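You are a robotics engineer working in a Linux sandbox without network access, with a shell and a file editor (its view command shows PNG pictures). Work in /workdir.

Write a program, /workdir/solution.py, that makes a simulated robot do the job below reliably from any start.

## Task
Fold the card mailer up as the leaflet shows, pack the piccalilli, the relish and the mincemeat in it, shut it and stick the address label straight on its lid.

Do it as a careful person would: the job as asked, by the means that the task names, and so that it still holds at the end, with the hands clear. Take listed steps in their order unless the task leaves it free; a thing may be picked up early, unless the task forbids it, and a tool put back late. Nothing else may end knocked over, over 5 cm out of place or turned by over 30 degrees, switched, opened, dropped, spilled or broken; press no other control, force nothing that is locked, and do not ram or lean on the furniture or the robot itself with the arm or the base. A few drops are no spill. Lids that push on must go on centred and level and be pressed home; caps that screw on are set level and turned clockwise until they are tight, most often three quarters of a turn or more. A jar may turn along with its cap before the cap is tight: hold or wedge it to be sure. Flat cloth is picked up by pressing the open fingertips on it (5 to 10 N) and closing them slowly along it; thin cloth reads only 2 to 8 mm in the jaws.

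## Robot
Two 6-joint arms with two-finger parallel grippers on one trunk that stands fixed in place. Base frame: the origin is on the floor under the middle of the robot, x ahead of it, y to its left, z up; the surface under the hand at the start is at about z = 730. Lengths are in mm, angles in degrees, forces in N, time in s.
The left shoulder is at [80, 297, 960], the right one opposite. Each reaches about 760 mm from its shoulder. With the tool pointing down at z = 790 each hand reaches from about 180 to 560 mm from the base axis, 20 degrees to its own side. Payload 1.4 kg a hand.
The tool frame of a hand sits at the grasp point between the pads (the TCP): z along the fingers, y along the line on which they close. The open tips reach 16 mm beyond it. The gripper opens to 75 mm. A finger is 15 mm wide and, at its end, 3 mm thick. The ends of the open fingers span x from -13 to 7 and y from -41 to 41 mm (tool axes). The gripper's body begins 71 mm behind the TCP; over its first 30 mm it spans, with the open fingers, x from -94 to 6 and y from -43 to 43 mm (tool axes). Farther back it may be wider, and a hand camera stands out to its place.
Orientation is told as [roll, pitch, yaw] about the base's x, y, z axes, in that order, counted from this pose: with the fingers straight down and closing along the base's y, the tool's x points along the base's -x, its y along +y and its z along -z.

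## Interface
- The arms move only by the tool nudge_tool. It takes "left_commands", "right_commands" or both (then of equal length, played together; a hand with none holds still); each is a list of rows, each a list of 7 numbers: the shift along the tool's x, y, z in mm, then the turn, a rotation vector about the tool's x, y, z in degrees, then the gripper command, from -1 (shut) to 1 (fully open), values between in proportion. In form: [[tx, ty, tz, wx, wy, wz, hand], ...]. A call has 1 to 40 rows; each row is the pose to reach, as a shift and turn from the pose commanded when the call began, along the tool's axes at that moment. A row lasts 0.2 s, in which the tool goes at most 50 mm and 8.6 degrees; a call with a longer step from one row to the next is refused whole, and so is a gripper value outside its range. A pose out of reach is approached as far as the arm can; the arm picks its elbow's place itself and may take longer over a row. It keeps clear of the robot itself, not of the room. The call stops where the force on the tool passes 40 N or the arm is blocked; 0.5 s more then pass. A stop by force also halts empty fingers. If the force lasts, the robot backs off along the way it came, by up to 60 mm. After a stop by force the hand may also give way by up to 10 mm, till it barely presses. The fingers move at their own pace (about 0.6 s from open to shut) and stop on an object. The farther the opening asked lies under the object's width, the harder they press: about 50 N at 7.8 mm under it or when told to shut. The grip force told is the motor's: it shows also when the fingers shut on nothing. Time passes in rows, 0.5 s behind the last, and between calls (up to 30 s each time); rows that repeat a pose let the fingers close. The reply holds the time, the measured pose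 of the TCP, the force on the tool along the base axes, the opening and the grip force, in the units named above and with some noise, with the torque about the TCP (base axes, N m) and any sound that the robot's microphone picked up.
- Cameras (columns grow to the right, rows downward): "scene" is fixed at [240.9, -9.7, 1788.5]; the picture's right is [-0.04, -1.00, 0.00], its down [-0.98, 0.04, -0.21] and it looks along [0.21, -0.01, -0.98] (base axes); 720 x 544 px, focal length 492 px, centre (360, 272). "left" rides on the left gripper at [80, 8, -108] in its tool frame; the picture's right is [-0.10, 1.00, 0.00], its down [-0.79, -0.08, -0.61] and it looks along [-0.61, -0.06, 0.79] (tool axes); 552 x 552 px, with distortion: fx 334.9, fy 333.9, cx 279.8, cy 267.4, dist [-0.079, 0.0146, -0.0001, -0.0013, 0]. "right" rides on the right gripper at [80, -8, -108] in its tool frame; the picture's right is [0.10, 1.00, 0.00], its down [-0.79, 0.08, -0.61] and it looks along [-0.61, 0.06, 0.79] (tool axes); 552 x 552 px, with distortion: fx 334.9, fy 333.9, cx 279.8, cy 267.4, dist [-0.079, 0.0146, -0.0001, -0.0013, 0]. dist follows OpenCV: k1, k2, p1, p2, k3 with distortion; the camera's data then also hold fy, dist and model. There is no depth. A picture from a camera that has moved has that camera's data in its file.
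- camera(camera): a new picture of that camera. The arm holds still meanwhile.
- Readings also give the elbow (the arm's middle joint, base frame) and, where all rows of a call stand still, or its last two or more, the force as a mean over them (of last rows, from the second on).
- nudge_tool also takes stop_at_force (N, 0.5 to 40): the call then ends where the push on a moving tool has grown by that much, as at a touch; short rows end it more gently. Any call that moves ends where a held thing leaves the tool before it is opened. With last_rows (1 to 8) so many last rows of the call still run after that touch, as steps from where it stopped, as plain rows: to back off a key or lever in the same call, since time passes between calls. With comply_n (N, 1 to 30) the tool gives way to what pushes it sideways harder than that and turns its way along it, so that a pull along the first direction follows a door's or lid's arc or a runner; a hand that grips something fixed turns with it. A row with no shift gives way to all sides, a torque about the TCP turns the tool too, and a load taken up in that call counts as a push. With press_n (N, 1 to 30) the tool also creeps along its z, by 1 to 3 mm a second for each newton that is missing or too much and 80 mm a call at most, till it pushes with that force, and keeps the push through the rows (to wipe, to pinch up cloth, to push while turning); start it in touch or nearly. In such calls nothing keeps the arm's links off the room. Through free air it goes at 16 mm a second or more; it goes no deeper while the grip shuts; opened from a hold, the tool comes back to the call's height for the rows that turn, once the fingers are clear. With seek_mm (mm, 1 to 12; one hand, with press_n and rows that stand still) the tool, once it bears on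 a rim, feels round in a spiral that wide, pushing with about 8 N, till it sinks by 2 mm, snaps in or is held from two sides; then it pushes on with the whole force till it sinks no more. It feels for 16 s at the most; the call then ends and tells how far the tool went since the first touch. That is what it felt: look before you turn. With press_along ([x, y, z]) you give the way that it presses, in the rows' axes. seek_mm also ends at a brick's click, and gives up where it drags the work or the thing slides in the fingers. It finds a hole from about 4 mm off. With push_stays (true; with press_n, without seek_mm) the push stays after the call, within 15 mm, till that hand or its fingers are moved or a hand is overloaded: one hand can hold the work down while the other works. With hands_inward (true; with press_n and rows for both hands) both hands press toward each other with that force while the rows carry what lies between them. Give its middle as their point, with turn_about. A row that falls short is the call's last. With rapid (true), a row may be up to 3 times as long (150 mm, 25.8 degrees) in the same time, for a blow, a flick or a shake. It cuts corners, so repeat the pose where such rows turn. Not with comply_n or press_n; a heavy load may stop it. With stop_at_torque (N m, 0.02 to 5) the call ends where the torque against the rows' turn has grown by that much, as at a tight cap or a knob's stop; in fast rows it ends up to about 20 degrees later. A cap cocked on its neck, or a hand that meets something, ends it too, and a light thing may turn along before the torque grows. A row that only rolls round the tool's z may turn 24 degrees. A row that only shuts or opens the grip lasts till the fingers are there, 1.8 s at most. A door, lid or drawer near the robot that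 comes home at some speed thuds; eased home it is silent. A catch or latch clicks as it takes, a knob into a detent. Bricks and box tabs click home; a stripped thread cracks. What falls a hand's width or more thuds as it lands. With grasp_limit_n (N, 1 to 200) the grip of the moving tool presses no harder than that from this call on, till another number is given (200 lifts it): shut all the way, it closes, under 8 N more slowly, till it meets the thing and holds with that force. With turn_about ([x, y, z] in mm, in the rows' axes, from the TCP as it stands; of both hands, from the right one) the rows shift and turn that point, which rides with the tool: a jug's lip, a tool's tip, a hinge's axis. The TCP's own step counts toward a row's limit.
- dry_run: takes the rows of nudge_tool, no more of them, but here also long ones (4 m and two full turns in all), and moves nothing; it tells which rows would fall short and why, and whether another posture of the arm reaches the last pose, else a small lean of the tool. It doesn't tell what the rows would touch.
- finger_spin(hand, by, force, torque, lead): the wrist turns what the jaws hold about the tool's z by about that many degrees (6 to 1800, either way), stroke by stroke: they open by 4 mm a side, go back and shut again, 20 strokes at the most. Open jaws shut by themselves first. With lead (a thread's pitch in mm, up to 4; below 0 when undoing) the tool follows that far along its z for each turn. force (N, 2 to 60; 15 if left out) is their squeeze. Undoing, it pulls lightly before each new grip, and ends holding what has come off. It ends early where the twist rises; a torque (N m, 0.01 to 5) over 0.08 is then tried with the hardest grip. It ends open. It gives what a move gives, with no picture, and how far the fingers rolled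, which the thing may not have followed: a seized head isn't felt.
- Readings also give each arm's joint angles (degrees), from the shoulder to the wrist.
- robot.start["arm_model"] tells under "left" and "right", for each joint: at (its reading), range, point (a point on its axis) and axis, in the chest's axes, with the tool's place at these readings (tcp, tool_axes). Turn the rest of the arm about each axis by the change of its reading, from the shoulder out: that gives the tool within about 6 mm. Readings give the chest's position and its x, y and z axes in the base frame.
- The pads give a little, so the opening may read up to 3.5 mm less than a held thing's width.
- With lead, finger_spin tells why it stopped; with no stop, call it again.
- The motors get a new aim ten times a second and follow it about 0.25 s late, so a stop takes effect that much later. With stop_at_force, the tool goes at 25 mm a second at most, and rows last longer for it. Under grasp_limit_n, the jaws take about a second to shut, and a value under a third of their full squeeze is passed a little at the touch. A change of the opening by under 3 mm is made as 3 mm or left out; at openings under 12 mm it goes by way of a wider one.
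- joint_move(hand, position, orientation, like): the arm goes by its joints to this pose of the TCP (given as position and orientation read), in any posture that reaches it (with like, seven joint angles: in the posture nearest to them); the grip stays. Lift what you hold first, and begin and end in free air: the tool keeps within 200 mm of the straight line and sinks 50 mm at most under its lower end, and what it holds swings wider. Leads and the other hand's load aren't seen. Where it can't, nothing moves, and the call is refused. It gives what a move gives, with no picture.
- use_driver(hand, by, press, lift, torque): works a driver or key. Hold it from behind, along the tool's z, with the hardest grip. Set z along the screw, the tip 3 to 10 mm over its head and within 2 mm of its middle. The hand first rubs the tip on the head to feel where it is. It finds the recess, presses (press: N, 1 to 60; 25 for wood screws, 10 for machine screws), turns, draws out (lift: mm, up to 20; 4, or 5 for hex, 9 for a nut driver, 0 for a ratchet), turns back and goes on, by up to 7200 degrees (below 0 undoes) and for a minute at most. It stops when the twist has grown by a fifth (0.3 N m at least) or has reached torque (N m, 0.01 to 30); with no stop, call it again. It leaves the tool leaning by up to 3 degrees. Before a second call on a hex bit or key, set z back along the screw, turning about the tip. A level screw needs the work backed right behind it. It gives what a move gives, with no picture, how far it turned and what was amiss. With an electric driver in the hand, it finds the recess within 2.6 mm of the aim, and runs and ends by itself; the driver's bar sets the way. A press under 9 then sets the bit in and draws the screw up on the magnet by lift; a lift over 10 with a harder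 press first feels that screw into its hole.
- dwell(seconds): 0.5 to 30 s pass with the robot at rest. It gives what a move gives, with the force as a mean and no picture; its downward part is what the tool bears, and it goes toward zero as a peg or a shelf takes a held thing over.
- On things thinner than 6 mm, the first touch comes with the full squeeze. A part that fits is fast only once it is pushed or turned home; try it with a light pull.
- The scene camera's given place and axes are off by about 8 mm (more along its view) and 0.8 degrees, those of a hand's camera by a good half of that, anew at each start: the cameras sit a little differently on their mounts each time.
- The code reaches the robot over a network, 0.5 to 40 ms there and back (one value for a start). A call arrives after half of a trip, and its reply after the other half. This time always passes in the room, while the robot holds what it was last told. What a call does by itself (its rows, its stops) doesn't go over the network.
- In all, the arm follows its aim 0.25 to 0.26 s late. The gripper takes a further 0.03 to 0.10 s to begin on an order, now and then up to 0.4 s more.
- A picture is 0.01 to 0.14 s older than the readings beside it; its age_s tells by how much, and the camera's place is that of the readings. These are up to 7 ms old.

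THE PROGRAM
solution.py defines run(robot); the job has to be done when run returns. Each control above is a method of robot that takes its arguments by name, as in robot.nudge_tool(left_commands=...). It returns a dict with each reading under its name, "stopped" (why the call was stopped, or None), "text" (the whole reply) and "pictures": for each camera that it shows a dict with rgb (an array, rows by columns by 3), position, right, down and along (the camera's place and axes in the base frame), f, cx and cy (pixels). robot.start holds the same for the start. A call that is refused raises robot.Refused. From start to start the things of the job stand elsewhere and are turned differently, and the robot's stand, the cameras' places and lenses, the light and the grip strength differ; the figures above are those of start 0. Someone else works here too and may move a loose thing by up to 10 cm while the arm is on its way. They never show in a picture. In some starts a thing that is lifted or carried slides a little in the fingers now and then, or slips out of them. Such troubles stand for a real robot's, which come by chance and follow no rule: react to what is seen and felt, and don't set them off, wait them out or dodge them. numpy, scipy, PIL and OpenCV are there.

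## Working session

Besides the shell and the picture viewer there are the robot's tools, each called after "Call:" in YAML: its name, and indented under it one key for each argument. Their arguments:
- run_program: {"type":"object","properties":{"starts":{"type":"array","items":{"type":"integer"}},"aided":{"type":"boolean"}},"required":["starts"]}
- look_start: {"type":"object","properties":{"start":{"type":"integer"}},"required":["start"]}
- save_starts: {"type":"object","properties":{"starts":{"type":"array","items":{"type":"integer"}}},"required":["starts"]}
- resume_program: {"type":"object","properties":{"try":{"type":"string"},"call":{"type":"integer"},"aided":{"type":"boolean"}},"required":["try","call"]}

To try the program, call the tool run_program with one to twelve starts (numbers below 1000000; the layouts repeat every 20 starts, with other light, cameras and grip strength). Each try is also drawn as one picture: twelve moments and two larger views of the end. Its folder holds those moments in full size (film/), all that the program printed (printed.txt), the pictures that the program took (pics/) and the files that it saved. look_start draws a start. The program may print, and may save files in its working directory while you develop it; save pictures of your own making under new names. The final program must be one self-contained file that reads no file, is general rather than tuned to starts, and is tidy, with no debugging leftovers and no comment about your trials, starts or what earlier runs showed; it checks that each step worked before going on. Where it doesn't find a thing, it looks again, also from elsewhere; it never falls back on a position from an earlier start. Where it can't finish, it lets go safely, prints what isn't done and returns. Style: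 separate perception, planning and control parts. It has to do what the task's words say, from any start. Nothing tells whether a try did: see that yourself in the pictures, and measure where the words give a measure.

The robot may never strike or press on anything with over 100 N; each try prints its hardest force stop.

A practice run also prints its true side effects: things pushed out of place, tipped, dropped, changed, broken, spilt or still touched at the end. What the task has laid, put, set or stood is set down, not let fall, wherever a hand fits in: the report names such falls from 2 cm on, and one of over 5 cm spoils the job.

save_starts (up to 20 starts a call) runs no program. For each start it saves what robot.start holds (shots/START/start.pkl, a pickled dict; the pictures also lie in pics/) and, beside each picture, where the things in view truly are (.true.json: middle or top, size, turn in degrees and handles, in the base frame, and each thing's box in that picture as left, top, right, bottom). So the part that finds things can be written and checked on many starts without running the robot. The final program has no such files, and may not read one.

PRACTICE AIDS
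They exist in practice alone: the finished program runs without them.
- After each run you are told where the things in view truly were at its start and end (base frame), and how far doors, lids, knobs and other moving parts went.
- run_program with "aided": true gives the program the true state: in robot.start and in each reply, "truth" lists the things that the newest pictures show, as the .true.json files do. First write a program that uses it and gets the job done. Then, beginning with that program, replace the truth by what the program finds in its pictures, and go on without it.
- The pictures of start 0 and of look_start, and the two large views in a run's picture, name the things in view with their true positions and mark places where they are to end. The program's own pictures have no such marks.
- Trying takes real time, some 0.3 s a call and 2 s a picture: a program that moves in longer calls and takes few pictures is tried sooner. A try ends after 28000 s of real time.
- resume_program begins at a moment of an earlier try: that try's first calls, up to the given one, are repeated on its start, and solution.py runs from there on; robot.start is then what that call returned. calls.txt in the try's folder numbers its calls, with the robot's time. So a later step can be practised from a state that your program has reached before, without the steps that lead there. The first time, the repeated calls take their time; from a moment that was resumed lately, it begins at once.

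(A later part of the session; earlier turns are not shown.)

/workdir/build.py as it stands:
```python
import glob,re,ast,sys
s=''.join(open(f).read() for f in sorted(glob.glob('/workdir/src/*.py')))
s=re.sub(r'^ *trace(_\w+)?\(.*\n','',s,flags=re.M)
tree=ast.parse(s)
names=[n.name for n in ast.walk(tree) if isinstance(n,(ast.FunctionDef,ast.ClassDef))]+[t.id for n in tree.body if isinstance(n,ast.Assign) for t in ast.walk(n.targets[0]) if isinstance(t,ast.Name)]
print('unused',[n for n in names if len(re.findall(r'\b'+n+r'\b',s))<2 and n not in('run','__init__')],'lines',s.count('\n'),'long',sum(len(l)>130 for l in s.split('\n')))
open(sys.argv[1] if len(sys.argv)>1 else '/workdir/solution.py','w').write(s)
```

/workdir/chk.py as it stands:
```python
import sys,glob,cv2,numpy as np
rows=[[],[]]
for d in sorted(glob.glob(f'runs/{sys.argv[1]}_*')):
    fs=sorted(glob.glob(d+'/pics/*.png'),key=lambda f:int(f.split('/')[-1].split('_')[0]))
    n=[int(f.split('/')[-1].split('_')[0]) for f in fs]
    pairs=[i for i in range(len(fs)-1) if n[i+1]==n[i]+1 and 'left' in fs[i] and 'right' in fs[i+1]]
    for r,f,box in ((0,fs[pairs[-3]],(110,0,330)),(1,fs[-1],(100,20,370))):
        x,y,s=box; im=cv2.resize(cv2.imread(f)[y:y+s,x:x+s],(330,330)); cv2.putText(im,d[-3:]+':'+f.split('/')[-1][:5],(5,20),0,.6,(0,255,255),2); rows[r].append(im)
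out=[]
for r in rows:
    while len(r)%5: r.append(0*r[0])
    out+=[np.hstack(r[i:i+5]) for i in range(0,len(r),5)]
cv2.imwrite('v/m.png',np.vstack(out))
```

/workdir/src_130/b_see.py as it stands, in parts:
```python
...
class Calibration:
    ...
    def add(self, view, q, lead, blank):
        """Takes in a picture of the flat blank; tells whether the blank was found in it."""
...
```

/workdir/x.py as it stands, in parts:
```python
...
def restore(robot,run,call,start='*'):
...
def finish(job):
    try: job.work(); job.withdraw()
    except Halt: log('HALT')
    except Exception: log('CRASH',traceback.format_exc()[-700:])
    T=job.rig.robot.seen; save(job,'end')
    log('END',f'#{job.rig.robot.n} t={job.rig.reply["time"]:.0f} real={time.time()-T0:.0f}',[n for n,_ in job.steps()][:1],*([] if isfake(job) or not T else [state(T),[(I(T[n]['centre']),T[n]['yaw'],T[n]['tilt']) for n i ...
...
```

View /workdir/v/m.png

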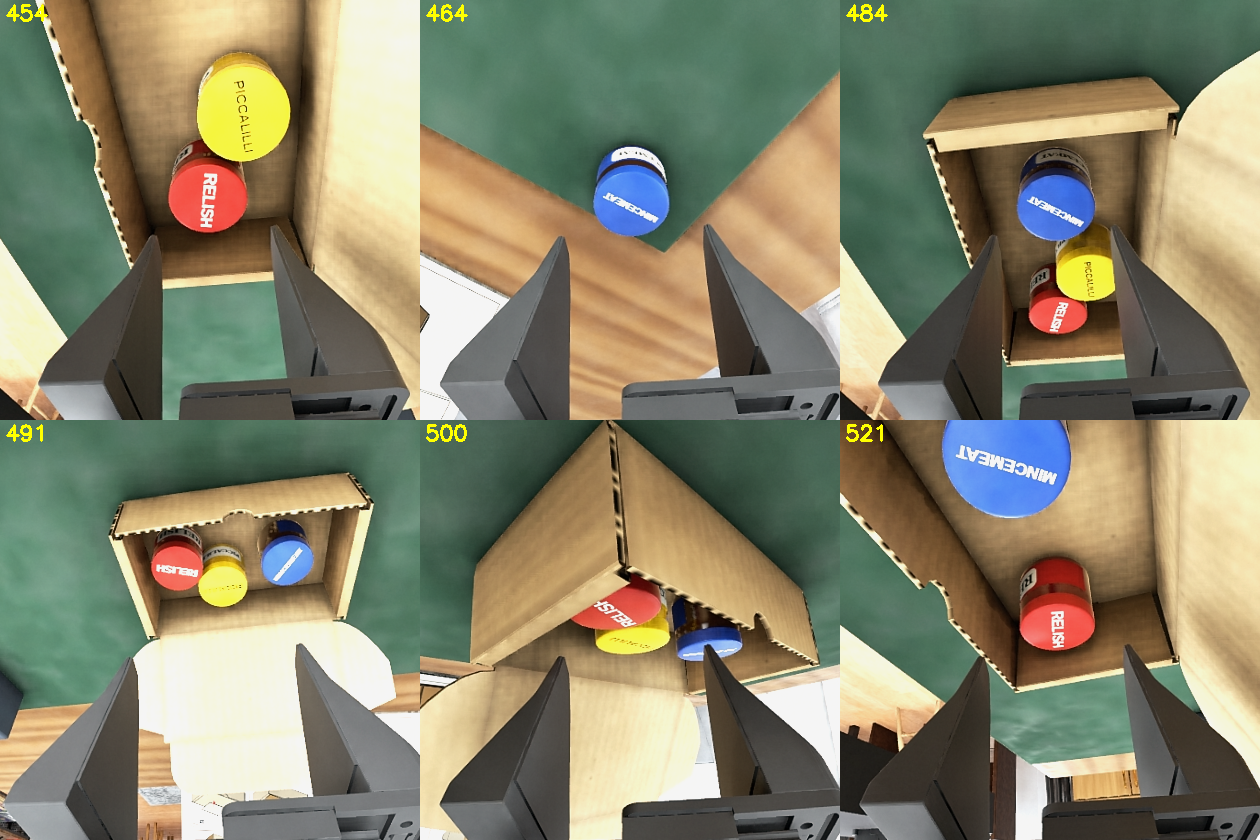

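```bash
cd /workdir && sed -n '/def grip/,/^$/p;/def correct/,/^$/p;/def insist/,/^$/p;/def play/,/^$/p' src/c_ctl.py; sed -n 458,486p runs/133_start449/calls.txt | tr '\n' ';'; cat > solution.py <<'E'
import sys; sys.path.insert(0,'/workdir')
from x import *
def run(robot):
    HALT.add('fold the right wing'); finish(restore(robot,133,549,'449'))
E
```

```text
    def insist(self):
        """Adds to the coming commands what the joints lack under a load."""
        limit = vec(3, 3, 3, 10, 10, 5)
        self.trim = np.clip(self.trim + self.kin.solve(self.wanted) - self.links, -limit, limit)

    def correct(self):
        """Alters the next command so that each joint makes up what it lacks."""
        lack = self.kin.solve(self.wanted) - self.links
        along = (lack * self.way > 0) & (np.abs(self.way) > 0.9)
        fix = np.abs(lack) > vec(0.06, 0.06, 0.08, 0.12, 0.15, 0.3)
        self.trim = np.clip(np.where(fix, np.where(along, self.trim + lack, 0), self.trim), -0.8, 0.8)
        self.way = np.where(fix, np.sign(lack), self.way)

    def play(self, paths, pushes=None, rest=2, tries=3, **options):
        """Moves arms along lists of true poses, together; pushes lists the force to exert at each. After a stop the
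        rest of the way is tried again, unless the hand has met something hard."""
        for arm in paths:
            if arm.unsure:
                self.anchor(arm)
        before = {arm: (arm.wanted, arm.way, arm.push) for arm in self.arms.values()}
        pushes = {**{arm: np.zeros((len(path), 3)) for arm, path in paths.items()}, **(pushes or {})}
        try:
            commands = {arm: [arm.command(*aim) for aim in zip(path, pushes[arm])] for arm, path in paths.items()}
        except Trouble:
            for arm, state in before.items():
                arm.wanted, arm.way, arm.push = state
            raise
        count = max(len(c) for c in commands.values())
        even, sources = {arm: [] for arm in commands}, []
        last = {arm: arm.told for arm in commands}
        for i in range(count + rest):
            goals = {arm: c[min(i, len(c) - 1)] for arm, c in commands.items()}
            split = max(len(straight(last[arm], [goals[arm]], 48.0, 8.4)) for arm in goals)
            for arm in goals:
                even[arm] += [blend(last[arm], goals[arm], (k + 1) / split) for k in range(split)]
            sources += [i] * split
            last = goals
        failed = self.send(even, **options)
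        if failed is None or not self.reply["stopped"]:
            return failed is None
        stop = self.reply["text"]
        for arm in set(before) - set(paths) if tries > 1 else ():
            self.play({arm: [before[arm][0]]}, {arm: [before[arm][2]]}, tries=1)
        force = re.search(r"limit at (\d+) N", stop)
        if force:
            tries = 1 if int(force[1]) > 44 else min(tries, 2)
        left = [{arm: rows[min(sources[failed], len(rows) - 1):] for arm, rows in d.items()} for d in (paths, pushes)]
        return tries > 1 and self.play(*left, rest, tries - 1, **options)

    def grip(self, arm, width, rows=3, **options):
        arm.opening = width
        self.stops.pop(arm, None)
        self.send({arm: [arm.told] * rows}, **options)
458 1050.0 s camera;459 1054.7 s nudge_tool;460 1054.7 s camera;461 1058.5 s nudge_tool;462 1059.7 s nudge_tool;463 1060.8 s nudge_tool;464 1060.8 s camera;465 1062.1 s nudge_tool;466 1063.4 s nudge_tool;467 1064.6 s nudge_tool;468 1066.8 s nudge_tool;469 1068.3 s nudge_tool;470 1075.1 s nudge_tool;471 1077.6 s nudge_tool;472 1078.7 s nudge_tool;473 1079.8 s nudge_tool;474 1081.0 s nudge_tool;475 1082.1 s nudge_tool;476 1083.2 s nudge_tool;477 1084.3 s nudge_tool;478 1085.4 s nudge_tool;479 1086.5 s nudge_tool;480 1087.4 s nudge_tool;481 1088.9 s nudge_tool;482 1091.5 s nudge_tool;483 1093.0 s nudge_tool;484 1093.0 s camera;485 1096.8 s nudge_tool;486 1098.2 s nudge_tool;
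```

Call:
resume_program:
  try: "133_start449"
  call: 549
  aided: true

```text
start 449: the program ran to its end; ended at 1446 s after 132 calls; force stops 0; side effects: none; picture: runs/134_start449/film.png
truly, at the start (base frame, mm): card mailer middle [339.0, -49.0, 740.0], turned -90.0 degrees; piccalilli middle [281.0, 294.0, 758.0], turned -174.0 degrees; card mailer inside top [343.0, -49.0, 742.0], turned -90.0 degrees; relish middle [242.0, 190.0, 758.0], turned -71.0 degrees; mincemeat middle [562.0, 323.0, 758.0], turned -87.0 degrees; address label middle [456.0, -383.0, 814.0], turned -90.0 degrees; card mailer front wall middle [261.0, -49.0, 740.0], turned to 0.0 degrees (shut 90.0, open 0.0); card mailer left inner wall middle [338.0, 128.0, 740.0], turned to -0.0 degrees (shut 90.0, open 0.0); card mailer right front ear middle [262.0, -159.0, 740.0], turned to -0.0 degrees (shut 90.0, open 0.0); card mailer left front ear middle [262.0, 61.0, 740.0], turned to -0.0 degrees (shut 90.0, open 0.0); card mailer left wall top middle [338.0, 99.0, 740.0], turned to -0.0 degrees (shut 90.0, open 0.0); card mailer right outer wall middle [339.0, -166.0, 740.0], turned to 0.0 degrees (shut 90.0, open 0.0); card mailer left outer wall middle [338.0, 69.0, 740.0], turned to 0.0 degrees (shut 90.0, open 0.0); parcel project board middle [406.0, -48.0, 734.0], turned -90.0 degrees; card mailer back wall middle [417.0, -48.0, 740.0], turned to -0.0 degrees (shut 90.0, open 0.0); card mailer right wall top middle [339.0, -196.0, 740.0], turned to -0.0 degrees (shut 90.0, open 0.0)
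truly, at the end (base frame, mm): card mailer middle [371.0, -36.0, 740.0], turned -89.0 degrees; piccalilli middle [387.0, -37.0, 761.0], turned -133.0 degrees; card mailer inside top [375.0, -36.0, 742.0], turned -89.0 degrees; relish middle [367.0, -82.0, 761.0], turned -64.0 degrees; mincemeat middle [367.0, 6.0, 761.0], turned 24.0 degrees; address label middle [456.0, -384.0, 814.0], turned -90.0 degrees; card mailer left lid wing middle [425.0, 44.0, 847.0], turned to 92.2 degrees (shut 90.0, open 0.0); card mailer right lid wing middle [447.0, -133.0, 839.0], turned to -1.0 degrees (shut 90.0, open 0.0); card mailer tuck flap middle [474.0, -34.0, 905.0], turned to 0.2 degrees (shut 90.0, open 0.0); card mailer right wall top middle [373.0, -124.0, 794.0], turned to 83.0 degrees (shut 90.0, open 0.0); card mailer left wall top middle [369.0, 52.0, 793.0], turned to 91.0 degrees (shut 90.0, open 0.0); card mailer lid middle [444.0, -35.0, 839.0], turned to -23.9 degrees (shut 90.0, open 0.0); card mailer right inner wall middle [373.0, -120.0, 769.0], turned to 96.1 degrees (shut 90.0, open 0.0); card mailer left outer wall middle [369.0, 55.0, 767.0], turned to 89.5 degrees (shut 90.0, open 0.0); card mailer right outer wall middle [373.0, -127.0, 767.0], turned to 89.5 degrees (shut 90.0, open 0.0); card mailer left inner wall middle [369.0, 48.0, 768.0], turned to 88.2 degrees (shut 90.0, open 0.0)
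truly, parts that move: card mailer front wall turns from 90 (shut) to 0 (open) degrees: 0 at the start, 0 to 136.7 on the way, 90.2 at the end; card mailer left inner wall turns from 90 (shut) to 0 (open) degrees: -0 at the start, -0 to 107.9 on the way, 88.2 at the end; card mailer right front ear turns from 90 (shut) to 0 (open) degrees: -0 at the start, -4.3 to 155.9 on the way, 89.4 at the end; card mailer left front ear turns from 90 (shut) to 0 (open) degrees: -0 at the start, -4.3 to 159.9 on the way, 89.4 at the end; card mailer left wall top turns from 90 (shut) to 0 (open) degrees: -0 at the start, -0.3 to 99 on the way, 91 at the end; card mailer right outer wall turns from 90 (shut) to 0 (open) degrees: 0 at the start, 0 to 90.5 on the way, 89.5 at the end; card mailer left outer wall turns from 90 (shut) to 0 (open) degrees: 0 at the start, -1 to 90.5 on the way, 89.5 at the end; card mailer back wall turns from 90 (shut) to 0 (open) degrees: -0 at the start, -0 to 150.4 on the way, 89.4 at the end
```

```bash
cd /workdir && python build.py; grep -vE "^ +(s|took|carry|off|twisted) " runs/134*/log.txt | cut -c1-150 | head -70
```

```text
unused [] lines 3050 long 0
STEP pack the piccalilli #549 t=1211 real=1309 cpu=2
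 JAR #551 picc 494,209,739  fit 0 err 0,0,0 
   plan l 4 |0/30/0 -0/30/-0
 JAR #554 picc 495,209,739  fit 0 err 0,0,0 
  gripped t=1226 l 125,210,26 m 6,-1,2 F 1,0,-1 w41 M379,-1,740 y-91 t0 bw=89 fw=89 lbe=89 lfe=89 lin=88 low=90 lwt=91 lid=-24
  set t=1245 l 23,-3,29 m -1,1,0 F 0,-1,-4 w41 rbe=89 rin=96 row=90 rwt=83
 JAR #574 picc in 18,-4  fit 1 err 1,-2,0 
 SEE #578 M379,-1,740 y-91 t0 lin=88 low=90 lwt=91 lid=-24 rin=96 row=90 rwt=83 | err 0,-2,0 rwt~90 rin~90
STEP pack the relish #578 t=1259 real=1354 cpu=5
 JAR #580 reli 357,318,739  fit 0 err 1,0,0 
 JAR #584 reli 357,317,739  fit 0 err 1,-1,0 
   plan l 0 |0/5/0 -90/5/-90
 JAR #588 reli 358,316,739  fit 0 err 1,-2,0 
  gripped t=1285 l -22,320,23 m 0,0,-1 F 0,0,2 w41 
  set t=1305 l -5,-44,26 m -3,2,0 F 0,-1,-4 w41 rfe=89
 JAR #608 reli in -6,-46  fit 0 err -1,-1,0 
 JAR #608 picc in 15,-1  fit 2 err 0,-1,0 
 SEE #612 M379,-1,740 y-91 t0 lin=88 low=90 lwt=91 lid=-24 rin=96 row=90 rwt=83 | err -1,-1,0 rwt~90 rin~90
STEP pack the mincemeat #612 t=1320 real=1415 cpu=8
 JAR #614 minc 451,315,739  fit 1 err 1,-1,0 
   plan l 0 |0/5/0 -90/5/-90
 JAR #618 minc 453,315,739  fit 0 err 2,-2,0 
  gripped t=1344 l 71,318,23 m -3,0,-1 F 0,0,1 w41 
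  set t=1364 l -2,42,29 m 0,-1,3 F 0,0,-6 w41 
 JAR #640 minc in -1,42  fit 2 err 0,0,0 
 JAR #640 reli in -4,-45  fit 0 err 0,1,0 
 JAR #640 picc in 17,-1  fit 1 err -1,0,0 
 SEE #644 M379,-1,740 y-91 t0 lin=88 low=90 lwt=91 lid=-24 rin=96 row=90 rwt=83 | err -1,-1,0 rwt~90 rin~90
STEP fold the left wing #644 t=1378 real=1475 cpu=12
   plan r 7 |90/32/90 |-75/67/-101 -75/67/-101 |-65/43/-99 20/25/43
 SEE #652 M371,-34,742 y-89 t1 bw=89 fw=89 lfe=89 lid=-24 rbe=89 rfe=89 rin=96 row=90 rwt=83 | err 0,-2,0 rwt~90 rin~90
  gripped t=1404 l 70,103,110 m 0,-2,0 F 0,1,1 w2 M370,-35,740 y-88 t0 llw=15 lid=-23
  set t=1431 l 72,39,110 m 1,-1,4 F 2,0,0 w20 llw=158 lid=-25
 SEE #681 M371,-36,740 y-89 t0 lin=88 llw=92 low=90 lwt=91 lid=-24 rin=96 row=90 rwt=83 | err -2,-1,0 rwt~90 rin~90
STEP fold the right wing #681 t=1446 real=1633 cpu=16
HALT
END #681 t=1446 real=1633 ['fold the right wing'] M371,-36,740 y-89 t0 bw=89 fw=90 lbe=89 lfe=89 lin=88 llw=92 low=90 lwt=91 lid=-24 rbe=89 rfe=89 rin
```

```bash
cd /workdir && python build.py && head -32 solution.py && grep -nE "trace_|trace\(|open\(|pickle|truth|import x|from x" solution.py; python -c "import solution; print('imports ok')"; rm -rf src_135; cp -r src src_135; cp solution.py v/solution_135.py; ls runs | tail -3; df -h /workdir | tail -1
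```

```text
unused [] lines 3050 long 0
import math
import re
from collections import Counter, namedtuple
from functools import lru_cache, partial

import numpy as np
import cv2
from scipy.optimize import least_squares
from scipy.sparse.csgraph import dijkstra
from scipy.spatial.transform import Rotation

# ======================================================================
# Geometry
# ======================================================================

X, Y, Z = np.eye(3)
HANDS = ("left", "right")
TABLE_Z, BOARD_Z, CARD_Z, FEEDER_Z = 730.0, 739.0, 742.0, 814.0
TOOL_DOWN = np.diag([-1.0, 1.0, -1.0])


def vec(*values):
    return np.array(values, float)


def unit(v):
    v = np.asarray(v, float)
    return v / np.linalg.norm(v)


def turn(axis, degrees):
    return cv2.Rodrigues(unit(axis) * np.radians(degrees))[0]
imports ok
133_start449
133_start459
134_start449
/dev/vda        252G   14G   68G  17% /
```

Call:
run_program:
  starts: [461,462,463,464,465,466,467,468,469,479]

```text
start 461: the program ran to its end; ended at 1610 s after 747 calls; force stops 0; side effects: none; picture: runs/135_start461/film.png
truly, at the start (base frame, mm): card mailer middle [290.0, -125.0, 740.0], turned -90.0 degrees; piccalilli middle [212.0, 118.0, 758.0], turned -69.0 degrees; card mailer inside top [294.0, -125.0, 742.0], turned -90.0 degrees; relish middle [216.0, 194.0, 758.0], turned 151.0 degrees; mincemeat middle [531.0, 205.0, 758.0], turned 2.0 degrees; address label middle [408.0, -460.0, 814.0], turned -90.0 degrees; card mailer right back ear middle [367.0, -235.0, 740.0], turned to 0.0 degrees (shut 90.0, open 0.0); card mailer right outer wall middle [291.0, -243.0, 740.0], turned to 0.0 degrees (shut 90.0, open 0.0); card mailer right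 wall top middle [291.0, -273.0, 740.0], turned to -0.0 degrees (shut 90.0, open 0.0); card mailer back wall middle [368.0, -125.0, 740.0], turned to -0.0 degrees (shut 90.0, open 0.0); parcel project board middle [357.0, -125.0, 734.0], turned -90.0 degrees; card mailer right inner wall middle [291.0, -302.0, 740.0], turned to -0.0 degrees (shut 90.0, open 0.0); card mailer right lid wing middle [446.0, -223.0, 740.0], turned to 0.0 degrees (shut 90.0, open 0.0); card mailer right front ear middle [214.0, -235.0, 740.0], turned to -0.0 degrees (shut 90.0, open 0.0); card mailer lid middle [445.0, -125.0, 740.0], turned to -0.0 degrees (shut 90.0, open 0.0); card mailer front wall middle [213.0, -126.0, 740.0], turned to 0.0 degrees (shut 90.0, open 0.0)
truly, at the end (base frame, mm): address label middle [378.0, 23.0, 793.0], turned -91.0 degrees; label feeder middle [460.0, -460.0, 776.0], turned -90.0 degrees; card mailer left wall top middle [385.0, 129.0, 793.0], turned to 91.5 degrees (shut 90.0, open 0.0); card mailer left outer wall middle [385.0, 132.0, 767.0], turned to 89.5 degrees (shut 90.0, open 0.0); card mailer left inner wall middle [385.0, 125.0, 768.0], turned to 87.7 degrees (shut 90.0, open 0.0); card mailer left lid wing middle [385.0, 120.0, 772.0], turned to 93.6 degrees (shut 90.0, open 0.0)
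truly, parts that move: card mailer right back ear turns from 90 (shut) to 0 (open) degrees: 0 at the start, -43.9 to 157.6 on the way, 89.4 at the end; card mailer right outer wall turns from 90 (shut) to 0 (open) degrees: 0 at the start, 0 to 90.5 on the way, 89.5 at the end; card mailer right wall top turns from 90 (shut) to 0 (open) degrees: -0 at the start, -0 to 98.8 on the way, 89.1 at the end; card mailer back wall turns from 90 (shut) to 0 (open) degrees: -0 at the start, -0 to 153.1 on the way, 91.2 at the end; card mailer right inner wall turns from 90 (shut) to 0 (open) degrees: -0 at the start, -0 to 107.3 on the way, 90.2 at the end; card mailer right lid wing turns from 90 (shut) to 0 (open) degrees: 0 at the start, -1.1 to 159.2 on the way, 92.9 at the end; card mailer right front ear turns from 90 (shut) to 0 (open) degrees: -0 at the start, -3.8 to 148.8 on the way, 89.4 at the end; card mailer lid turns from 90 (shut) to 0 (open) degrees: -0 at the start, -44 to 91.5 on the way, 91.5 at the end
The mailer is folded, packed, shut and labelled.

start 462: the program ran to its end; ended at 1557 s after 711 calls; force stops 0; side effects: none; picture: runs/135_start462/film.png
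truly, at the start (base frame, mm): card mailer middle [347.0, -30.0, 740.0], turned -90.0 degrees; piccalilli middle [341.0, 287.0, 758.0], turned 177.0 degrees; card mailer inside top [351.0, -30.0, 742.0], turned -90.0 degrees; relish middle [282.0, 208.0, 758.0], turned -91.0 degrees; mincemeat middle [600.0, 274.0, 758.0], turned -96.0 degrees; address label middle [461.0, -365.0, 814.0], turned -90.0 degrees; card mailer left inner wall middle [348.0, 147.0, 740.0], turned to -0.0 degrees (shut 90.0, open 0.0); card mailer left wall top middle [348.0, 118.0, 740.0], turned to -0.0 degrees (shut 90.0, open 0.0); card mailer right front ear middle [270.0, -139.0, 740.0], turned to -0.0 degrees (shut 90.0, open 0.0); card mailer right outer wall middle [346.0, -147.0, 740.0], turned to 0.0 degrees (shut 90.0, open 0.0); card mailer right wall top middle [346.0, -177.0, 740.0], turned to -0.0 degrees (shut 90.0, open 0.0); card mailer left outer wall middle [347.0, 88.0, 740.0], turned to 0.0 degrees (shut 90.0, open 0.0); card mailer front wall middle [269.0, -29.0, 740.0], turned to 0.0 degrees (shut 90.0, open 0.0); card mailer right inner wall middle [346.0, -206.0, 740.0], turned to -0.0 degrees (shut 90.0, open 0.0); card mailer left front ear middle [271.0, 81.0, 740.0], turned to -0.0 degrees (shut 90.0, open 0.0); card mailer right back ear middle [423.0, -140.0, 740.0], turned to 0.0 degrees (shut 90.0, open 0.0)
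truly, at the end (base frame, mm): address label middle [394.0, 18.0, 793.0], turned -90.0 degrees; label feeder middle [514.0, -366.0, 776.0], turned -90.0 degrees; card mailer left wall top middle [390.0, 130.0, 793.0], turned to 90.6 degrees (shut 90.0, open 0.0); card mailer left outer wall middle [390.0, 134.0, 767.0], turned to 89.5 degrees (shut 90.0, open 0.0); card mailer left inner wall middle [390.0, 126.0, 768.0], turned to 88.6 degrees (shut 90.0, open 0.0); card mailer left lid wing middle [391.0, 121.0, 772.0], turned to 92.2 degrees (shut 90.0, open 0.0)
truly, parts that move: card mailer left inner wall turns from 90 (shut) to 0 (open) degrees: -0 at the start, -0 to 111.2 on the way, 88.6 at the end; card mailer left wall top turns from 90 (shut) to 0 (open) degrees: -0 at the start, -0.3 to 99.3 on the way, 90.6 at the end; card mailer right front ear turns from 90 (shut) to 0 (open) degrees: -0 at the start, -3.9 to 160.5 on the way, 89.4 at the end; card mailer right outer wall turns from 90 (shut) to 0 (open) degrees: 0 at the start, 0 to 90.5 on the way, 89.5 at the end; card mailer right wall top turns from 90 (shut) to 0 (open) degrees: -0 at the start, -0 to 98.6 on the way, 90.5 at the end; card mailer left outer wall turns from 90 (shut) to 0 (open) degrees: 0 at the start, -1 to 90.5 on the way, 89.5 at the end; card mailer front wall turns from 90 (shut) to 0 (open) degrees: 0 at the start, 0 to 136.5 on the way, 89.3 at the end; card mailer right inner wall turns from 90 (shut) to 0 (open) degrees: -0 at the start, -0 to 110.2 on the way, 88.8 at the end
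The mailer is folded, packed, shut and labelled.

start 463: the program ran to its end; ended at 1489 s after 674 calls; force stops 0; side effects: none; picture: runs/135_start463/film.png
truly, at the start (base frame, mm): card mailer middle [349.0, -8.0, 740.0], turned -91.0 degrees; piccalilli middle [260.0, 202.0, 758.0], turned 142.0 degrees; card mailer inside top [353.0, -8.0, 742.0], turned -91.0 degrees; relish middle [445.0, 331.0, 758.0], turned -91.0 degrees; mincemeat middle [607.0, 319.0, 758.0], turned 10.0 degrees; address label middle [460.0, -344.0, 814.0], turned -91.0 degrees; card mailer right outer wall middle [347.0, -125.0, 740.0], turned to 0.0 degrees (shut 90.0, open 0.0); card mailer right front ear middle [270.0, -116.0, 740.0], turned to -0.0 degrees (shut 90.0, open 0.0); card mailer right wall top middle [346.0, -155.0, 740.0], turned to -0.0 degrees (shut 90.0, open 0.0); card mailer front wall middle [271.0, -6.0, 740.0], turned to 0.0 degrees (shut 90.0, open 0.0); card mailer right back ear middle [424.0, -118.0, 740.0], turned to 0.0 degrees (shut 90.0, open 0.0); card mailer right inner wall middle [346.0, -184.0, 740.0], turned to -0.0 degrees (shut 90.0, open 0.0); card mailer back wall middle [427.0, -9.0, 740.0], turned to -0.0 degrees (shut 90.0, open 0.0); parcel project board middle [416.0, -9.0, 734.0], turned -91.0 degrees; card mailer right lid wing middle [502.0, -108.0, 740.0], turned to 0.0 degrees (shut 90.0, open 0.0); card mailer left front ear middle [274.0, 103.0, 740.0], turned to -0.0 degrees (shut 90.0, open 0.0)
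truly, at the end (base frame, mm): address label middle [381.0, 20.0, 793.0], turned -92.0 degrees; label feeder middle [512.0, -345.0, 776.0], turned -91.0 degrees; card mailer left wall top middle [384.0, 127.0, 793.0], turned to 91.9 degrees (shut 90.0, open 0.0); card mailer left outer wall middle [384.0, 130.0, 767.0], turned to 89.5 degrees (shut 90.0, open 0.0); card mailer left inner wall middle [384.0, 123.0, 768.0], turned to 87.3 degrees (shut 90.0, open 0.0); card mailer left lid wing middle [384.0, 118.0, 772.0], turned to 92.7 degrees (shut 90.0, open 0.0)
truly, parts that move: card mailer right outer wall turns from 90 (shut) to 0 (open) degrees: 0 at the start, 0 to 90.5 on the way, 89.5 at the end; card mailer right front ear turns from 90 (shut) to 0 (open) degrees: -0 at the start, -5.8 to 156.4 on the way, 89.4 at the end; card mailer right wall top turns from 90 (shut) to 0 (open) degrees: -0 at the start, -0 to 98.9 on the way, 87.5 at the end; card mailer front wall turns from 90 (shut) to 0 (open) degrees: 0 at the start, 0 to 137.4 on the way, 89.3 at the end; card mailer right back ear turns from 90 (shut) to 0 (open) degrees: 0 at the start, -38.1 to 157 on the way, 89.4 at the end; card mailer right inner wall turns from 90 (shut) to 0 (open) degrees: -0 at the start, -0 to 108.7 on the way, 91.7 at the end; card mailer back wall turns from 90 (shut) to 0 (open) degrees: -0 at the start, -0.1 to 151.6 on the way, 91.2 at the end; card mailer right lid wing turns from 90 (shut) to 0 (open) degrees: 0 at the start, -0.3 to 157.9 on the way, 92.1 at the end
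The mailer is folded, packed, shut and labelled.

start 464: the program ran to its end; ended at 1556 s after 706 calls; force stops 0; side effects: none; picture: runs/135_start464/film.png
truly, at the start (base frame, mm): card mailer middle [308.0, -75.0, 740.0], turned -90.0 degrees; piccalilli middle [305.0, 192.0, 758.0], turned 137.0 degrees; card mailer inside top [312.0, -75.0, 742.0], turned -90.0 degrees; relish middle [237.0, 204.0, 758.0], turned -174.0 degrees; mincemeat middle [543.0, 289.0, 758.0], turned -180.0 degrees; address label middle [424.0, -410.0, 814.0], turned -90.0 degrees; card mailer left inner wall middle [309.0, 101.0, 740.0], turned to -0.0 degrees (shut 90.0, open 0.0); card mailer left wall top middle [309.0, 72.0, 740.0], turned to -0.0 degrees (shut 90.0, open 0.0); card mailer front wall middle [231.0, -75.0, 740.0], turned to 0.0 degrees (shut 90.0, open 0.0); card mailer left back ear middle [385.0, 34.0, 740.0], turned to 0.0 degrees (shut 90.0, open 0.0); card mailer left outer wall middle [308.0, 42.0, 740.0], turned to 0.0 degrees (shut 90.0, open 0.0); card mailer right front ear middle [232.0, -185.0, 740.0], turned to -0.0 degrees (shut 90.0, open 0.0); card mailer right outer wall middle [308.0, -193.0, 740.0], turned to 0.0 degrees (shut 90.0, open 0.0); card mailer left front ear middle [232.0, 35.0, 740.0], turned to -0.0 degrees (shut 90.0, open 0.0); card mailer back wall middle [386.0, -75.0, 740.0], turned to -0.0 degrees (shut 90.0, open 0.0); card mailer left lid wing middle [464.0, 23.0, 740.0], turned to 0.0 degrees (shut 90.0, open 0.0)
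truly, at the end (base frame, mm): address label middle [383.0, 23.0, 793.0], turned -89.0 degrees; label feeder middle [476.0, -411.0, 776.0], turned -89.0 degrees; card mailer left wall top middle [386.0, 128.0, 793.0], turned to 90.6 degrees (shut 90.0, open 0.0); card mailer left outer wall middle [386.0, 132.0, 767.0], turned to 89.5 degrees (shut 90.0, open 0.0); card mailer left inner wall middle [386.0, 125.0, 768.0], turned to 88.6 degrees (shut 90.0, open 0.0); card mailer left lid wing middle [387.0, 119.0, 772.0], turned to 92.9 degrees (shut 90.0, open 0.0)
truly, parts that move: card mailer left inner wall turns from 90 (shut) to 0 (open) degrees: -0 at the start, -0 to 108.8 on the way, 88.6 at the end; card mailer left wall top turns from 90 (shut) to 0 (open) degrees: -0 at the start, -0.3 to 99.3 on the way, 90.6 at the end; card mailer front wall turns from 90 (shut) to 0 (open) degrees: 0 at the start, -0.1 to 136.5 on the way, 89.3 at the end; card mailer left back ear turns from 90 (shut) to 0 (open) degrees: 0 at the start, -19.3 to 145.3 on the way, 89.4 at the end; card mailer left outer wall turns from 90 (shut) to 0 (open) degrees: 0 at the start, -1.7 to 90.5 on the way, 89.5 at the end; card mailer right front ear turns from 90 (shut) to 0 (open) degrees: -0 at the start, -4 to 160.5 on the way, 89.4 at the end; card mailer right outer wall turns from 90 (shut) to 0 (open) degrees: 0 at the start, 0 to 90.5 on the way, 89.5 at the end; card mailer left front ear turns from 90 (shut) to 0 (open) degrees: -0 at the start, -4 to 160.8 on the way, 89.4 at the end
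Could not move the relish aside: the relish is no longer where it was.
The mailer is folded, packed, shut and labelled.

start 465: the program ran to its end; ended at 1489 s after 656 calls; force stops 0; side effects: none; picture: runs/135_start465/film.png
truly, at the start (base frame, mm): card mailer middle [295.0, -37.0, 740.0], turned -91.0 degrees; piccalilli middle [271.0, 256.0, 758.0], turned -127.0 degrees; card mailer inside top [299.0, -37.0, 742.0], turned -91.0 degrees; relish middle [266.0, 326.0, 758.0], turned -175.0 degrees; mincemeat middle [476.0, 251.0, 758.0], turned -76.0 degrees; address label middle [407.0, -373.0, 814.0], turned -91.0 degrees; card mailer back wall middle [373.0, -38.0, 740.0], turned to -0.0 degrees (shut 90.0, open 0.0); parcel project board middle [362.0, -38.0, 734.0], turned -91.0 degrees; card mailer right outer wall middle [293.0, -154.0, 740.0], turned to 0.0 degrees (shut 90.0, open 0.0); card mailer right back ear middle [370.0, -148.0, 740.0], turned to 0.0 degrees (shut 90.0, open 0.0); card mailer left inner wall middle [297.0, 139.0, 740.0], turned to -0.0 degrees (shut 90.0, open 0.0); card mailer right wall top middle [293.0, -184.0, 740.0], turned to -0.0 degrees (shut 90.0, open 0.0); card mailer front wall middle [217.0, -36.0, 740.0], turned to 0.0 degrees (shut 90.0, open 0.0); card mailer left wall top middle [297.0, 110.0, 740.0], turned to -0.0 degrees (shut 90.0, open 0.0); card mailer right front ear middle [217.0, -146.0, 740.0], turned to -0.0 degrees (shut 90.0, open 0.0); card mailer lid middle [449.0, -39.0, 740.0], turned to -0.0 degrees (shut 90.0, open 0.0)
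truly, at the end (base frame, mm): address label middle [382.0, 18.0, 793.0], turned -92.0 degrees; label feeder middle [459.0, -374.0, 776.0], turned -90.0 degrees; card mailer left wall top middle [383.0, 128.0, 793.0], turned to 92.0 degrees (shut 90.0, open 0.0); card mailer left outer wall middle [384.0, 131.0, 767.0], turned to 89.5 degrees (shut 90.0, open 0.0); card mailer left lid wing middle [384.0, 119.0, 772.0], turned to 92.2 degrees (shut 90.0, open 0.0)
truly, parts that move: card mailer back wall turns from 90 (shut) to 0 (open) degrees: -0 at the start, -0 to 151.5 on the way, 91.2 at the end; card mailer right outer wall turns from 90 (shut) to 0 (open) degrees: 0 at the start, 0 to 90.5 on the way, 89.5 at the end; card mailer right back ear turns from 90 (shut) to 0 (open) degrees: 0 at the start, -38 to 160.4 on the way, 89.4 at the end; card mailer left inner wall turns from 90 (shut) to 0 (open) degrees: -0 at the start, -0 to 107 on the way, 87.3 at the end; card mailer right wall top turns from 90 (shut) to 0 (open) degrees: -0 at the start, -0 to 98.7 on the way, 86.2 at the end; card mailer front wall turns from 90 (shut) to 0 (open) degrees: 0 at the start, 0 to 135.3 on the way, 89.3 at the end; card mailer left wall top turns from 90 (shut) to 0 (open) degrees: -0 at the start, -0.2 to 99.3 on the way, 92 at the end; card mailer right front ear turns from 90 (shut) to 0 (open) degrees: -0 at the start, -1.9 to 158.6 on the way, 89.4 at the end
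The mailer is folded, packed, shut and labelled.

start 466: the program ran to its end; ended at 1477 s after 673 calls; force stops 0; side effects: none; picture: runs/135_start466/film.png
truly, at the start (base frame, mm): card mailer middle [386.0, -10.0, 740.0], turned -91.0 degrees; piccalilli middle [323.0, 312.0, 758.0], turned 46.0 degrees; card mailer inside top [390.0, -10.0, 742.0], turned -91.0 degrees; relish middle [481.0, 329.0, 758.0], turned -91.0 degrees; mincemeat middle [629.0, 330.0, 758.0], turned 54.0 degrees; address label middle [499.0, -346.0, 814.0], turned -91.0 degrees; label feeder middle [551.0, -347.0, 776.0], turned -91.0 degrees; card mailer right inner wall middle [384.0, -187.0, 740.0], turned to -0.0 degrees (shut 90.0, open 0.0); card mailer right wall top middle [385.0, -158.0, 740.0], turned to -0.0 degrees (shut 90.0, open 0.0); card mailer right front ear middle [308.0, -119.0, 740.0], turned to -0.0 degrees (shut 90.0, open 0.0); card mailer right outer wall middle [385.0, -128.0, 740.0], turned to 0.0 degrees (shut 90.0, open 0.0); card mailer right back ear middle [462.0, -121.0, 740.0], turned to 0.0 degrees (shut 90.0, open 0.0); card mailer right lid wing middle [540.0, -110.0, 740.0], turned to 0.0 degrees (shut 90.0, open 0.0)
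truly, at the end (base frame, mm): address label middle [388.0, 17.0, 793.0], turned -90.0 degrees; label feeder middle [551.0, -347.0, 776.0], turned -90.0 degrees; card mailer left wall top middle [388.0, 131.0, 793.0], turned to 91.0 degrees (shut 90.0, open 0.0); card mailer left outer wall middle [388.0, 134.0, 767.0], turned to 89.5 degrees (shut 90.0, open 0.0); card mailer left lid wing middle [388.0, 122.0, 772.0], turned to 92.2 degrees (shut 90.0, open 0.0)
truly, parts that move: card mailer right inner wall turns from 90 (shut) to 0 (open) degrees: -0 at the start, -0 to 110.6 on the way, 92 at the end; card mailer right wall top turns from 90 (shut) to 0 (open) degrees: -0 at the start, -0 to 98.9 on the way, 87.2 at the end; card mailer right front ear turns from 90 (shut) to 0 (open) degrees: -0 at the start, -3.7 to 168.1 on the way, 89.4 at the end; card mailer right outer wall turns from 90 (shut) to 0 (open) degrees: 0 at the start, 0 to 90.5 on the way, 89.5 at the end; card mailer right back ear turns from 90 (shut) to 0 (open) degrees: 0 at the start, -36 to 156.4 on the way, 89.4 at the end; card mailer right lid wing turns from 90 (shut) to 0 (open) degrees: 0 at the start, 0 to 159.9 on the way, 93.1 at the end; card mailer left inner wall turns from 90 (shut) to 0 (open) degrees: -0 at the start, -0 to 108.1 on the way, 88.2 at the end; card mailer left wall top turns from 90 (shut) to 0 (open) degrees: -0 at the start, -0.2 to 99.4 on the way, 91 at the end
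Could not pack the mincemeat: the mincemeat is no longer where it was.
The mailer is folded, packed, shut and labelled.

start 467: the program ran to its end; ended at 1445 s after 643 calls; force stops 1, the hardest at 40 N; side effects: none; picture: runs/135_start467/film.png
truly, at the start (base frame, mm): card mailer middle [357.0, 18.0, 740.0], turned -90.0 degrees; piccalilli middle [330.0, 373.0, 758.0], turned 3.0 degrees; card mailer inside top [361.0, 18.0, 742.0], turned -90.0 degrees; relish middle [448.0, 358.0, 758.0], turned -90.0 degrees; mincemeat middle [534.0, 308.0, 758.0], turned -75.0 degrees; address label middle [474.0, -317.0, 814.0], turned -90.0 degrees; card mailer left inner wall middle [357.0, 194.0, 740.0], turned to -0.0 degrees (shut 90.0, open 0.0); card mailer left wall top middle [357.0, 165.0, 740.0], turned to -0.0 degrees (shut 90.0, open 0.0); card mailer left outer wall middle [357.0, 135.0, 740.0], turned to 0.0 degrees (shut 90.0, open 0.0); card mailer left front ear middle [280.0, 127.0, 740.0], turned to -0.0 degrees (shut 90.0, open 0.0); label feeder middle [526.0, -317.0, 776.0], turned -90.0 degrees; card mailer left back ear middle [434.0, 128.0, 740.0], turned to 0.0 degrees (shut 90.0, open 0.0); card mailer right inner wall middle [358.0, -159.0, 740.0], turned to -0.0 degrees (shut 90.0, open 0.0); card mailer right wall top middle [358.0, -130.0, 740.0], turned to -0.0 degrees (shut 90.0, open 0.0); card mailer front wall middle [280.0, 17.0, 740.0], turned to 0.0 degrees (shut 90.0, open 0.0); card mailer left lid wing middle [512.0, 117.0, 740.0], turned to 0.0 degrees (shut 90.0, open 0.0)
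truly, at the end (base frame, mm): address label middle [387.0, 15.0, 793.0], turned -91.0 degrees; label feeder middle [527.0, -317.0, 776.0], turned -89.0 degrees; card mailer left wall top middle [388.0, 126.0, 794.0], turned to 90.4 degrees (shut 90.0, open 0.0); card mailer left outer wall middle [388.0, 129.0, 767.0], turned to 89.5 degrees (shut 90.0, open 0.0); card mailer left lid wing middle [388.0, 117.0, 772.0], turned to 92.9 degrees (shut 90.0, open 0.0)
truly, parts that move: card mailer left inner wall turns from 90 (shut) to 0 (open) degrees: -0 at the start, -0 to 109.4 on the way, 88.8 at the end; card mailer left wall top turns from 90 (shut) to 0 (open) degrees: -0 at the start, -0.3 to 99.3 on the way, 90.4 at the end; card mailer left outer wall turns from 90 (shut) to 0 (open) degrees: 0 at the start, -0.7 to 90.5 on the way, 89.5 at the end; card mailer left front ear turns from 90 (shut) to 0 (open) degrees: -0 at the start, -1.9 to 160.4 on the way, 89.4 at the end; card mailer left back ear turns from 90 (shut) to 0 (open) degrees: 0 at the start, -33.8 to 156.6 on the way, 89.4 at the end; card mailer right inner wall turns from 90 (shut) to 0 (open) degrees: -0 at the start, -0 to 111.8 on the way, 98.2 at the end; card mailer right wall top turns from 90 (shut) to 0 (open) degrees: -0 at the start, -0 to 98.7 on the way, 80.9 at the end; card mailer front wall turns from 90 (shut) to 0 (open) degrees: 0 at the start, 0 to 135.3 on the way, 89.3 at the end
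The mailer is folded, packed, shut and labelled.

start 468: the program ran to its end; ended at 1497 s after 670 calls; force stops 0; side effects: none; picture: runs/135_start468/film.png
truly, at the start (base frame, mm): card mailer middle [341.0, -46.0, 740.0], turned -90.0 degrees; piccalilli middle [284.0, 245.0, 758.0], turned -86.0 degrees; card mailer inside top [345.0, -46.0, 742.0], turned -90.0 degrees; relish middle [307.0, 318.0, 758.0], turned 2.0 degrees; mincemeat middle [589.0, 244.0, 758.0], turned 176.0 degrees; address label middle [455.0, -382.0, 814.0], turned -90.0 degrees; card mailer right front ear middle [264.0, -155.0, 740.0], turned to -0.0 degrees (shut 90.0, open 0.0); card mailer left inner wall middle [343.0, 131.0, 740.0], turned to -0.0 degrees (shut 90.0, open 0.0); card mailer right outer wall middle [340.0, -163.0, 740.0], turned to 0.0 degrees (shut 90.0, open 0.0); card mailer right wall top middle [340.0, -193.0, 740.0], turned to -0.0 degrees (shut 90.0, open 0.0); card mailer left wall top middle [343.0, 102.0, 740.0], turned to -0.0 degrees (shut 90.0, open 0.0); card mailer front wall middle [264.0, -45.0, 740.0], turned to 0.0 degrees (shut 90.0, open 0.0); card mailer right inner wall middle [340.0, -222.0, 740.0], turned to -0.0 degrees (shut 90.0, open 0.0); card mailer left outer wall middle [342.0, 72.0, 740.0], turned to 0.0 degrees (shut 90.0, open 0.0); card mailer right back ear middle [417.0, -156.0, 740.0], turned to 0.0 degrees (shut 90.0, open 0.0); card mailer back wall middle [420.0, -46.0, 740.0], turned to -0.0 degrees (shut 90.0, open 0.0)
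truly, at the end (base frame, mm): address label middle [384.0, 19.0, 793.0], turned -89.0 degrees; label feeder middle [507.0, -382.0, 776.0], turned -91.0 degrees; card mailer left wall top middle [387.0, 129.0, 793.0], turned to 91.1 degrees (shut 90.0, open 0.0); card mailer left outer wall middle [387.0, 133.0, 767.0], turned to 89.5 degrees (shut 90.0, open 0.0); card mailer left inner wall middle [387.0, 125.0, 768.0], turned to 88.1 degrees (shut 90.0, open 0.0); card mailer left lid wing middle [387.0, 120.0, 772.0], turned to 93.1 degrees (shut 90.0, open 0.0)
truly, parts that move: card mailer right front ear turns from 90 (shut) to 0 (open) degrees: -0 at the start, -5.2 to 163.5 on the way, 89.4 at the end; card mailer left inner wall turns from 90 (shut) to 0 (open) degrees: -0 at the start, -0 to 109.5 on the way, 88.1 at the end; card mailer right outer wall turns from 90 (shut) to 0 (open) degrees: 0 at the start, 0 to 90.5 on the way, 89.5 at the end; card mailer right wall top turns from 90 (shut) to 0 (open) degrees: -0 at the start, -0 to 98.7 on the way, 90.8 at the end; card mailer left wall top turns from 90 (shut) to 0 (open) degrees: -0 at the start, -0.3 to 99.4 on the way, 91.1 at the end; card mailer front wall turns from 90 (shut) to 0 (open) degrees: 0 at the start, 0 to 137.1 on the way, 89.3 at the end; card mailer right inner wall turns from 90 (shut) to 0 (open) degrees: -0 at the start, -0 to 109.5 on the way, 88.5 at the end; card mailer left outer wall turns from 90 (shut) to 0 (open) degrees: 0 at the start, -1.5 to 90.5 on the way, 89.5 at the end
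The mailer is folded, packed, shut and labelled.

start 469: the program ran to its end; ended at 1457 s after 646 calls; force stops 0; side effects: none; picture: runs/135_start469/film.png
truly, at the start (base frame, mm): card mailer middle [339.0, -49.0, 740.0], turned -90.0 degrees; piccalilli middle [281.0, 294.0, 758.0], turned -174.0 degrees; card mailer inside top [343.0, -49.0, 742.0], turned -90.0 degrees; relish middle [242.0, 190.0, 758.0], turned -71.0 degrees; mincemeat middle [562.0, 323.0, 758.0], turned -87.0 degrees; address label middle [456.0, -383.0, 814.0], turned -90.0 degrees; card mailer left inner wall middle [338.0, 128.0, 740.0], turned to -0.0 degrees (shut 90.0, open 0.0); card mailer left wall top middle [338.0, 99.0, 740.0], turned to -0.0 degrees (shut 90.0, open 0.0); card mailer left outer wall middle [338.0, 69.0, 740.0], turned to 0.0 degrees (shut 90.0, open 0.0); card mailer left back ear middle [415.0, 61.0, 740.0], turned to 0.0 degrees (shut 90.0, open 0.0); card mailer front wall middle [261.0, -49.0, 740.0], turned to 0.0 degrees (shut 90.0, open 0.0); card mailer left front ear middle [262.0, 61.0, 740.0], turned to -0.0 degrees (shut 90.0, open 0.0); card mailer right front ear middle [262.0, -159.0, 740.0], turned to -0.0 degrees (shut 90.0, open 0.0); card mailer right outer wall middle [339.0, -166.0, 740.0], turned to 0.0 degrees (shut 90.0, open 0.0); card mailer left lid wing middle [494.0, 50.0, 740.0], turned to 0.0 degrees (shut 90.0, open 0.0); parcel project board middle [406.0, -48.0, 734.0], turned -90.0 degrees
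truly, at the end (base frame, mm): address label middle [387.0, 23.0, 793.0], turned -89.0 degrees; label feeder middle [508.0, -383.0, 776.0], turned -89.0 degrees; card mailer left wall top middle [384.0, 130.0, 793.0], turned to 90.5 degrees (shut 90.0, open 0.0); card mailer left outer wall middle [384.0, 133.0, 767.0], turned to 89.5 degrees (shut 90.0, open 0.0); card mailer left lid wing middle [384.0, 121.0, 772.0], turned to 91.8 degrees (shut 90.0, open 0.0)
truly, parts that move: card mailer left inner wall turns from 90 (shut) to 0 (open) degrees: -0 at the start, -0 to 108.7 on the way, 88.8 at the end; card mailer left wall top turns from 90 (shut) to 0 (open) degrees: -0 at the start, -0.3 to 99.4 on the way, 90.5 at the end; card mailer left outer wall turns from 90 (shut) to 0 (open) degrees: 0 at the start, -1.1 to 90.5 on the way, 89.5 at the end; card mailer left back ear turns from 90 (shut) to 0 (open) degrees: 0 at the start, -30.7 to 155.4 on the way, 89.4 at the end; card mailer front wall turns from 90 (shut) to 0 (open) degrees: 0 at the start, 0 to 137.2 on the way, 89.3 at the end; card mailer left front ear turns from 90 (shut) to 0 (open) degrees: -0 at the start, -5.3 to 161.3 on the way, 89.4 at the end; card mailer right front ear turns from 90 (shut) to 0 (open) degrees: -0 at the start, -5.3 to 161 on the way, 89.4 at the end; card mailer right outer wall turns from 90 (shut) to 0 (open) degrees: 0 at the start, 0 to 90.6 on the way, 89.5 at the end
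The mailer is folded, packed, shut and labelled.

start 479: the program ran to its end; ended at 1587 s after 718 calls; force stops 0; side effects: none; picture: runs/135_start479/film.png
truly, at the start (base frame, mm): card mailer middle [349.0, -146.0, 740.0], turned -91.0 degrees; piccalilli middle [315.0, 107.0, 758.0], turned -44.0 degrees; card mailer inside top [353.0, -146.0, 742.0], turned -91.0 degrees; relish middle [324.0, 216.0, 758.0], turned 76.0 degrees; mincemeat middle [626.0, 152.0, 756.0], turned 11.0 degrees; address label middle [461.0, -482.0, 814.0], turned -91.0 degrees; card mailer front wall middle [271.0, -145.0, 740.0], turned to 0.0 degrees (shut 90.0, open 0.0); card mailer right front ear middle [271.0, -255.0, 740.0], turned to -0.0 degrees (shut 90.0, open 0.0); card mailer right outer wall middle [347.0, -264.0, 740.0], turned to 0.0 degrees (shut 90.0, open 0.0); card mailer left front ear middle [273.0, -35.0, 740.0], turned to -0.0 degrees (shut 90.0, open 0.0); parcel project board middle [416.0, -147.0, 734.0], turned -91.0 degrees; card mailer back wall middle [427.0, -147.0, 740.0], turned to -0.0 degrees (shut 90.0, open 0.0); card mailer right wall top middle [347.0, -293.0, 740.0], turned to -0.0 degrees (shut 90.0, open 0.0); card mailer left outer wall middle [350.0, -29.0, 740.0], turned to 0.0 degrees (shut 90.0, open 0.0); card mailer right back ear middle [424.0, -257.0, 740.0], turned to 0.0 degrees (shut 90.0, open 0.0); card mailer left inner wall middle [351.0, 30.0, 740.0], turned to -0.0 degrees (shut 90.0, open 0.0)
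truly, at the end (base frame, mm): address label middle [384.0, 21.0, 793.0], turned -88.0 degrees; label feeder middle [513.0, -483.0, 776.0], turned -90.0 degrees; card mailer left wall top middle [385.0, 126.0, 793.0], turned to 91.0 degrees (shut 90.0, open 0.0); card mailer left outer wall middle [385.0, 130.0, 767.0], turned to 89.5 degrees (shut 90.0, open 0.0); card mailer left inner wall middle [385.0, 122.0, 768.0], turned to 88.2 degrees (shut 90.0, open 0.0); card mailer left lid wing middle [386.0, 117.0, 772.0], turned to 93.1 degrees (shut 90.0, open 0.0); parcel project board middle [416.0, -147.0, 734.0], turned -91.0 degrees
truly, parts that move: card mailer front wall turns from 90 (shut) to 0 (open) degrees: 0 at the start, 0 to 137.3 on the way, 89.3 at the end; card mailer right front ear turns from 90 (shut) to 0 (open) degrees: -0 at the start, -5.6 to 159.7 on the way, 89.4 at the end; card mailer right outer wall turns from 90 (shut) to 0 (open) degrees: 0 at the start, 0 to 90.5 on the way, 89.5 at the end; card mailer left front ear turns from 90 (shut) to 0 (open) degrees: -0 at the start, -5.6 to 160 on the way, 89.4 at the end; card mailer back wall turns from 90 (shut) to 0 (open) degrees: -0 at the start, -0 to 150.9 on the way, 91.2 at the end; card mailer right wall top turns from 90 (shut) to 0 (open) degrees: -0 at the start, -0 to 99.2 on the way, 87.6 at the end; card mailer left outer wall turns from 90 (shut) to 0 (open) degrees: 0 at the start, -1.2 to 90.6 on the way, 89.5 at the end; card mailer right back ear turns from 90 (shut) to 0 (open) degrees: 0 at the start, -35.6 to 159.3 on the way, 89.4 at the end
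Could not move the mincemeat aside: the mincemeat is no longer where it was.
The mailer is folded, packed, shut and labelled.
```

```bash
cd /workdir && ls runs | tail -10 | tr '\n' ' '; python chk.py 135
```

```text
135_start461 135_start462 135_start463 135_start464 135_start465 135_start466 135_start467 135_start468 135_start469 135_start479 
```

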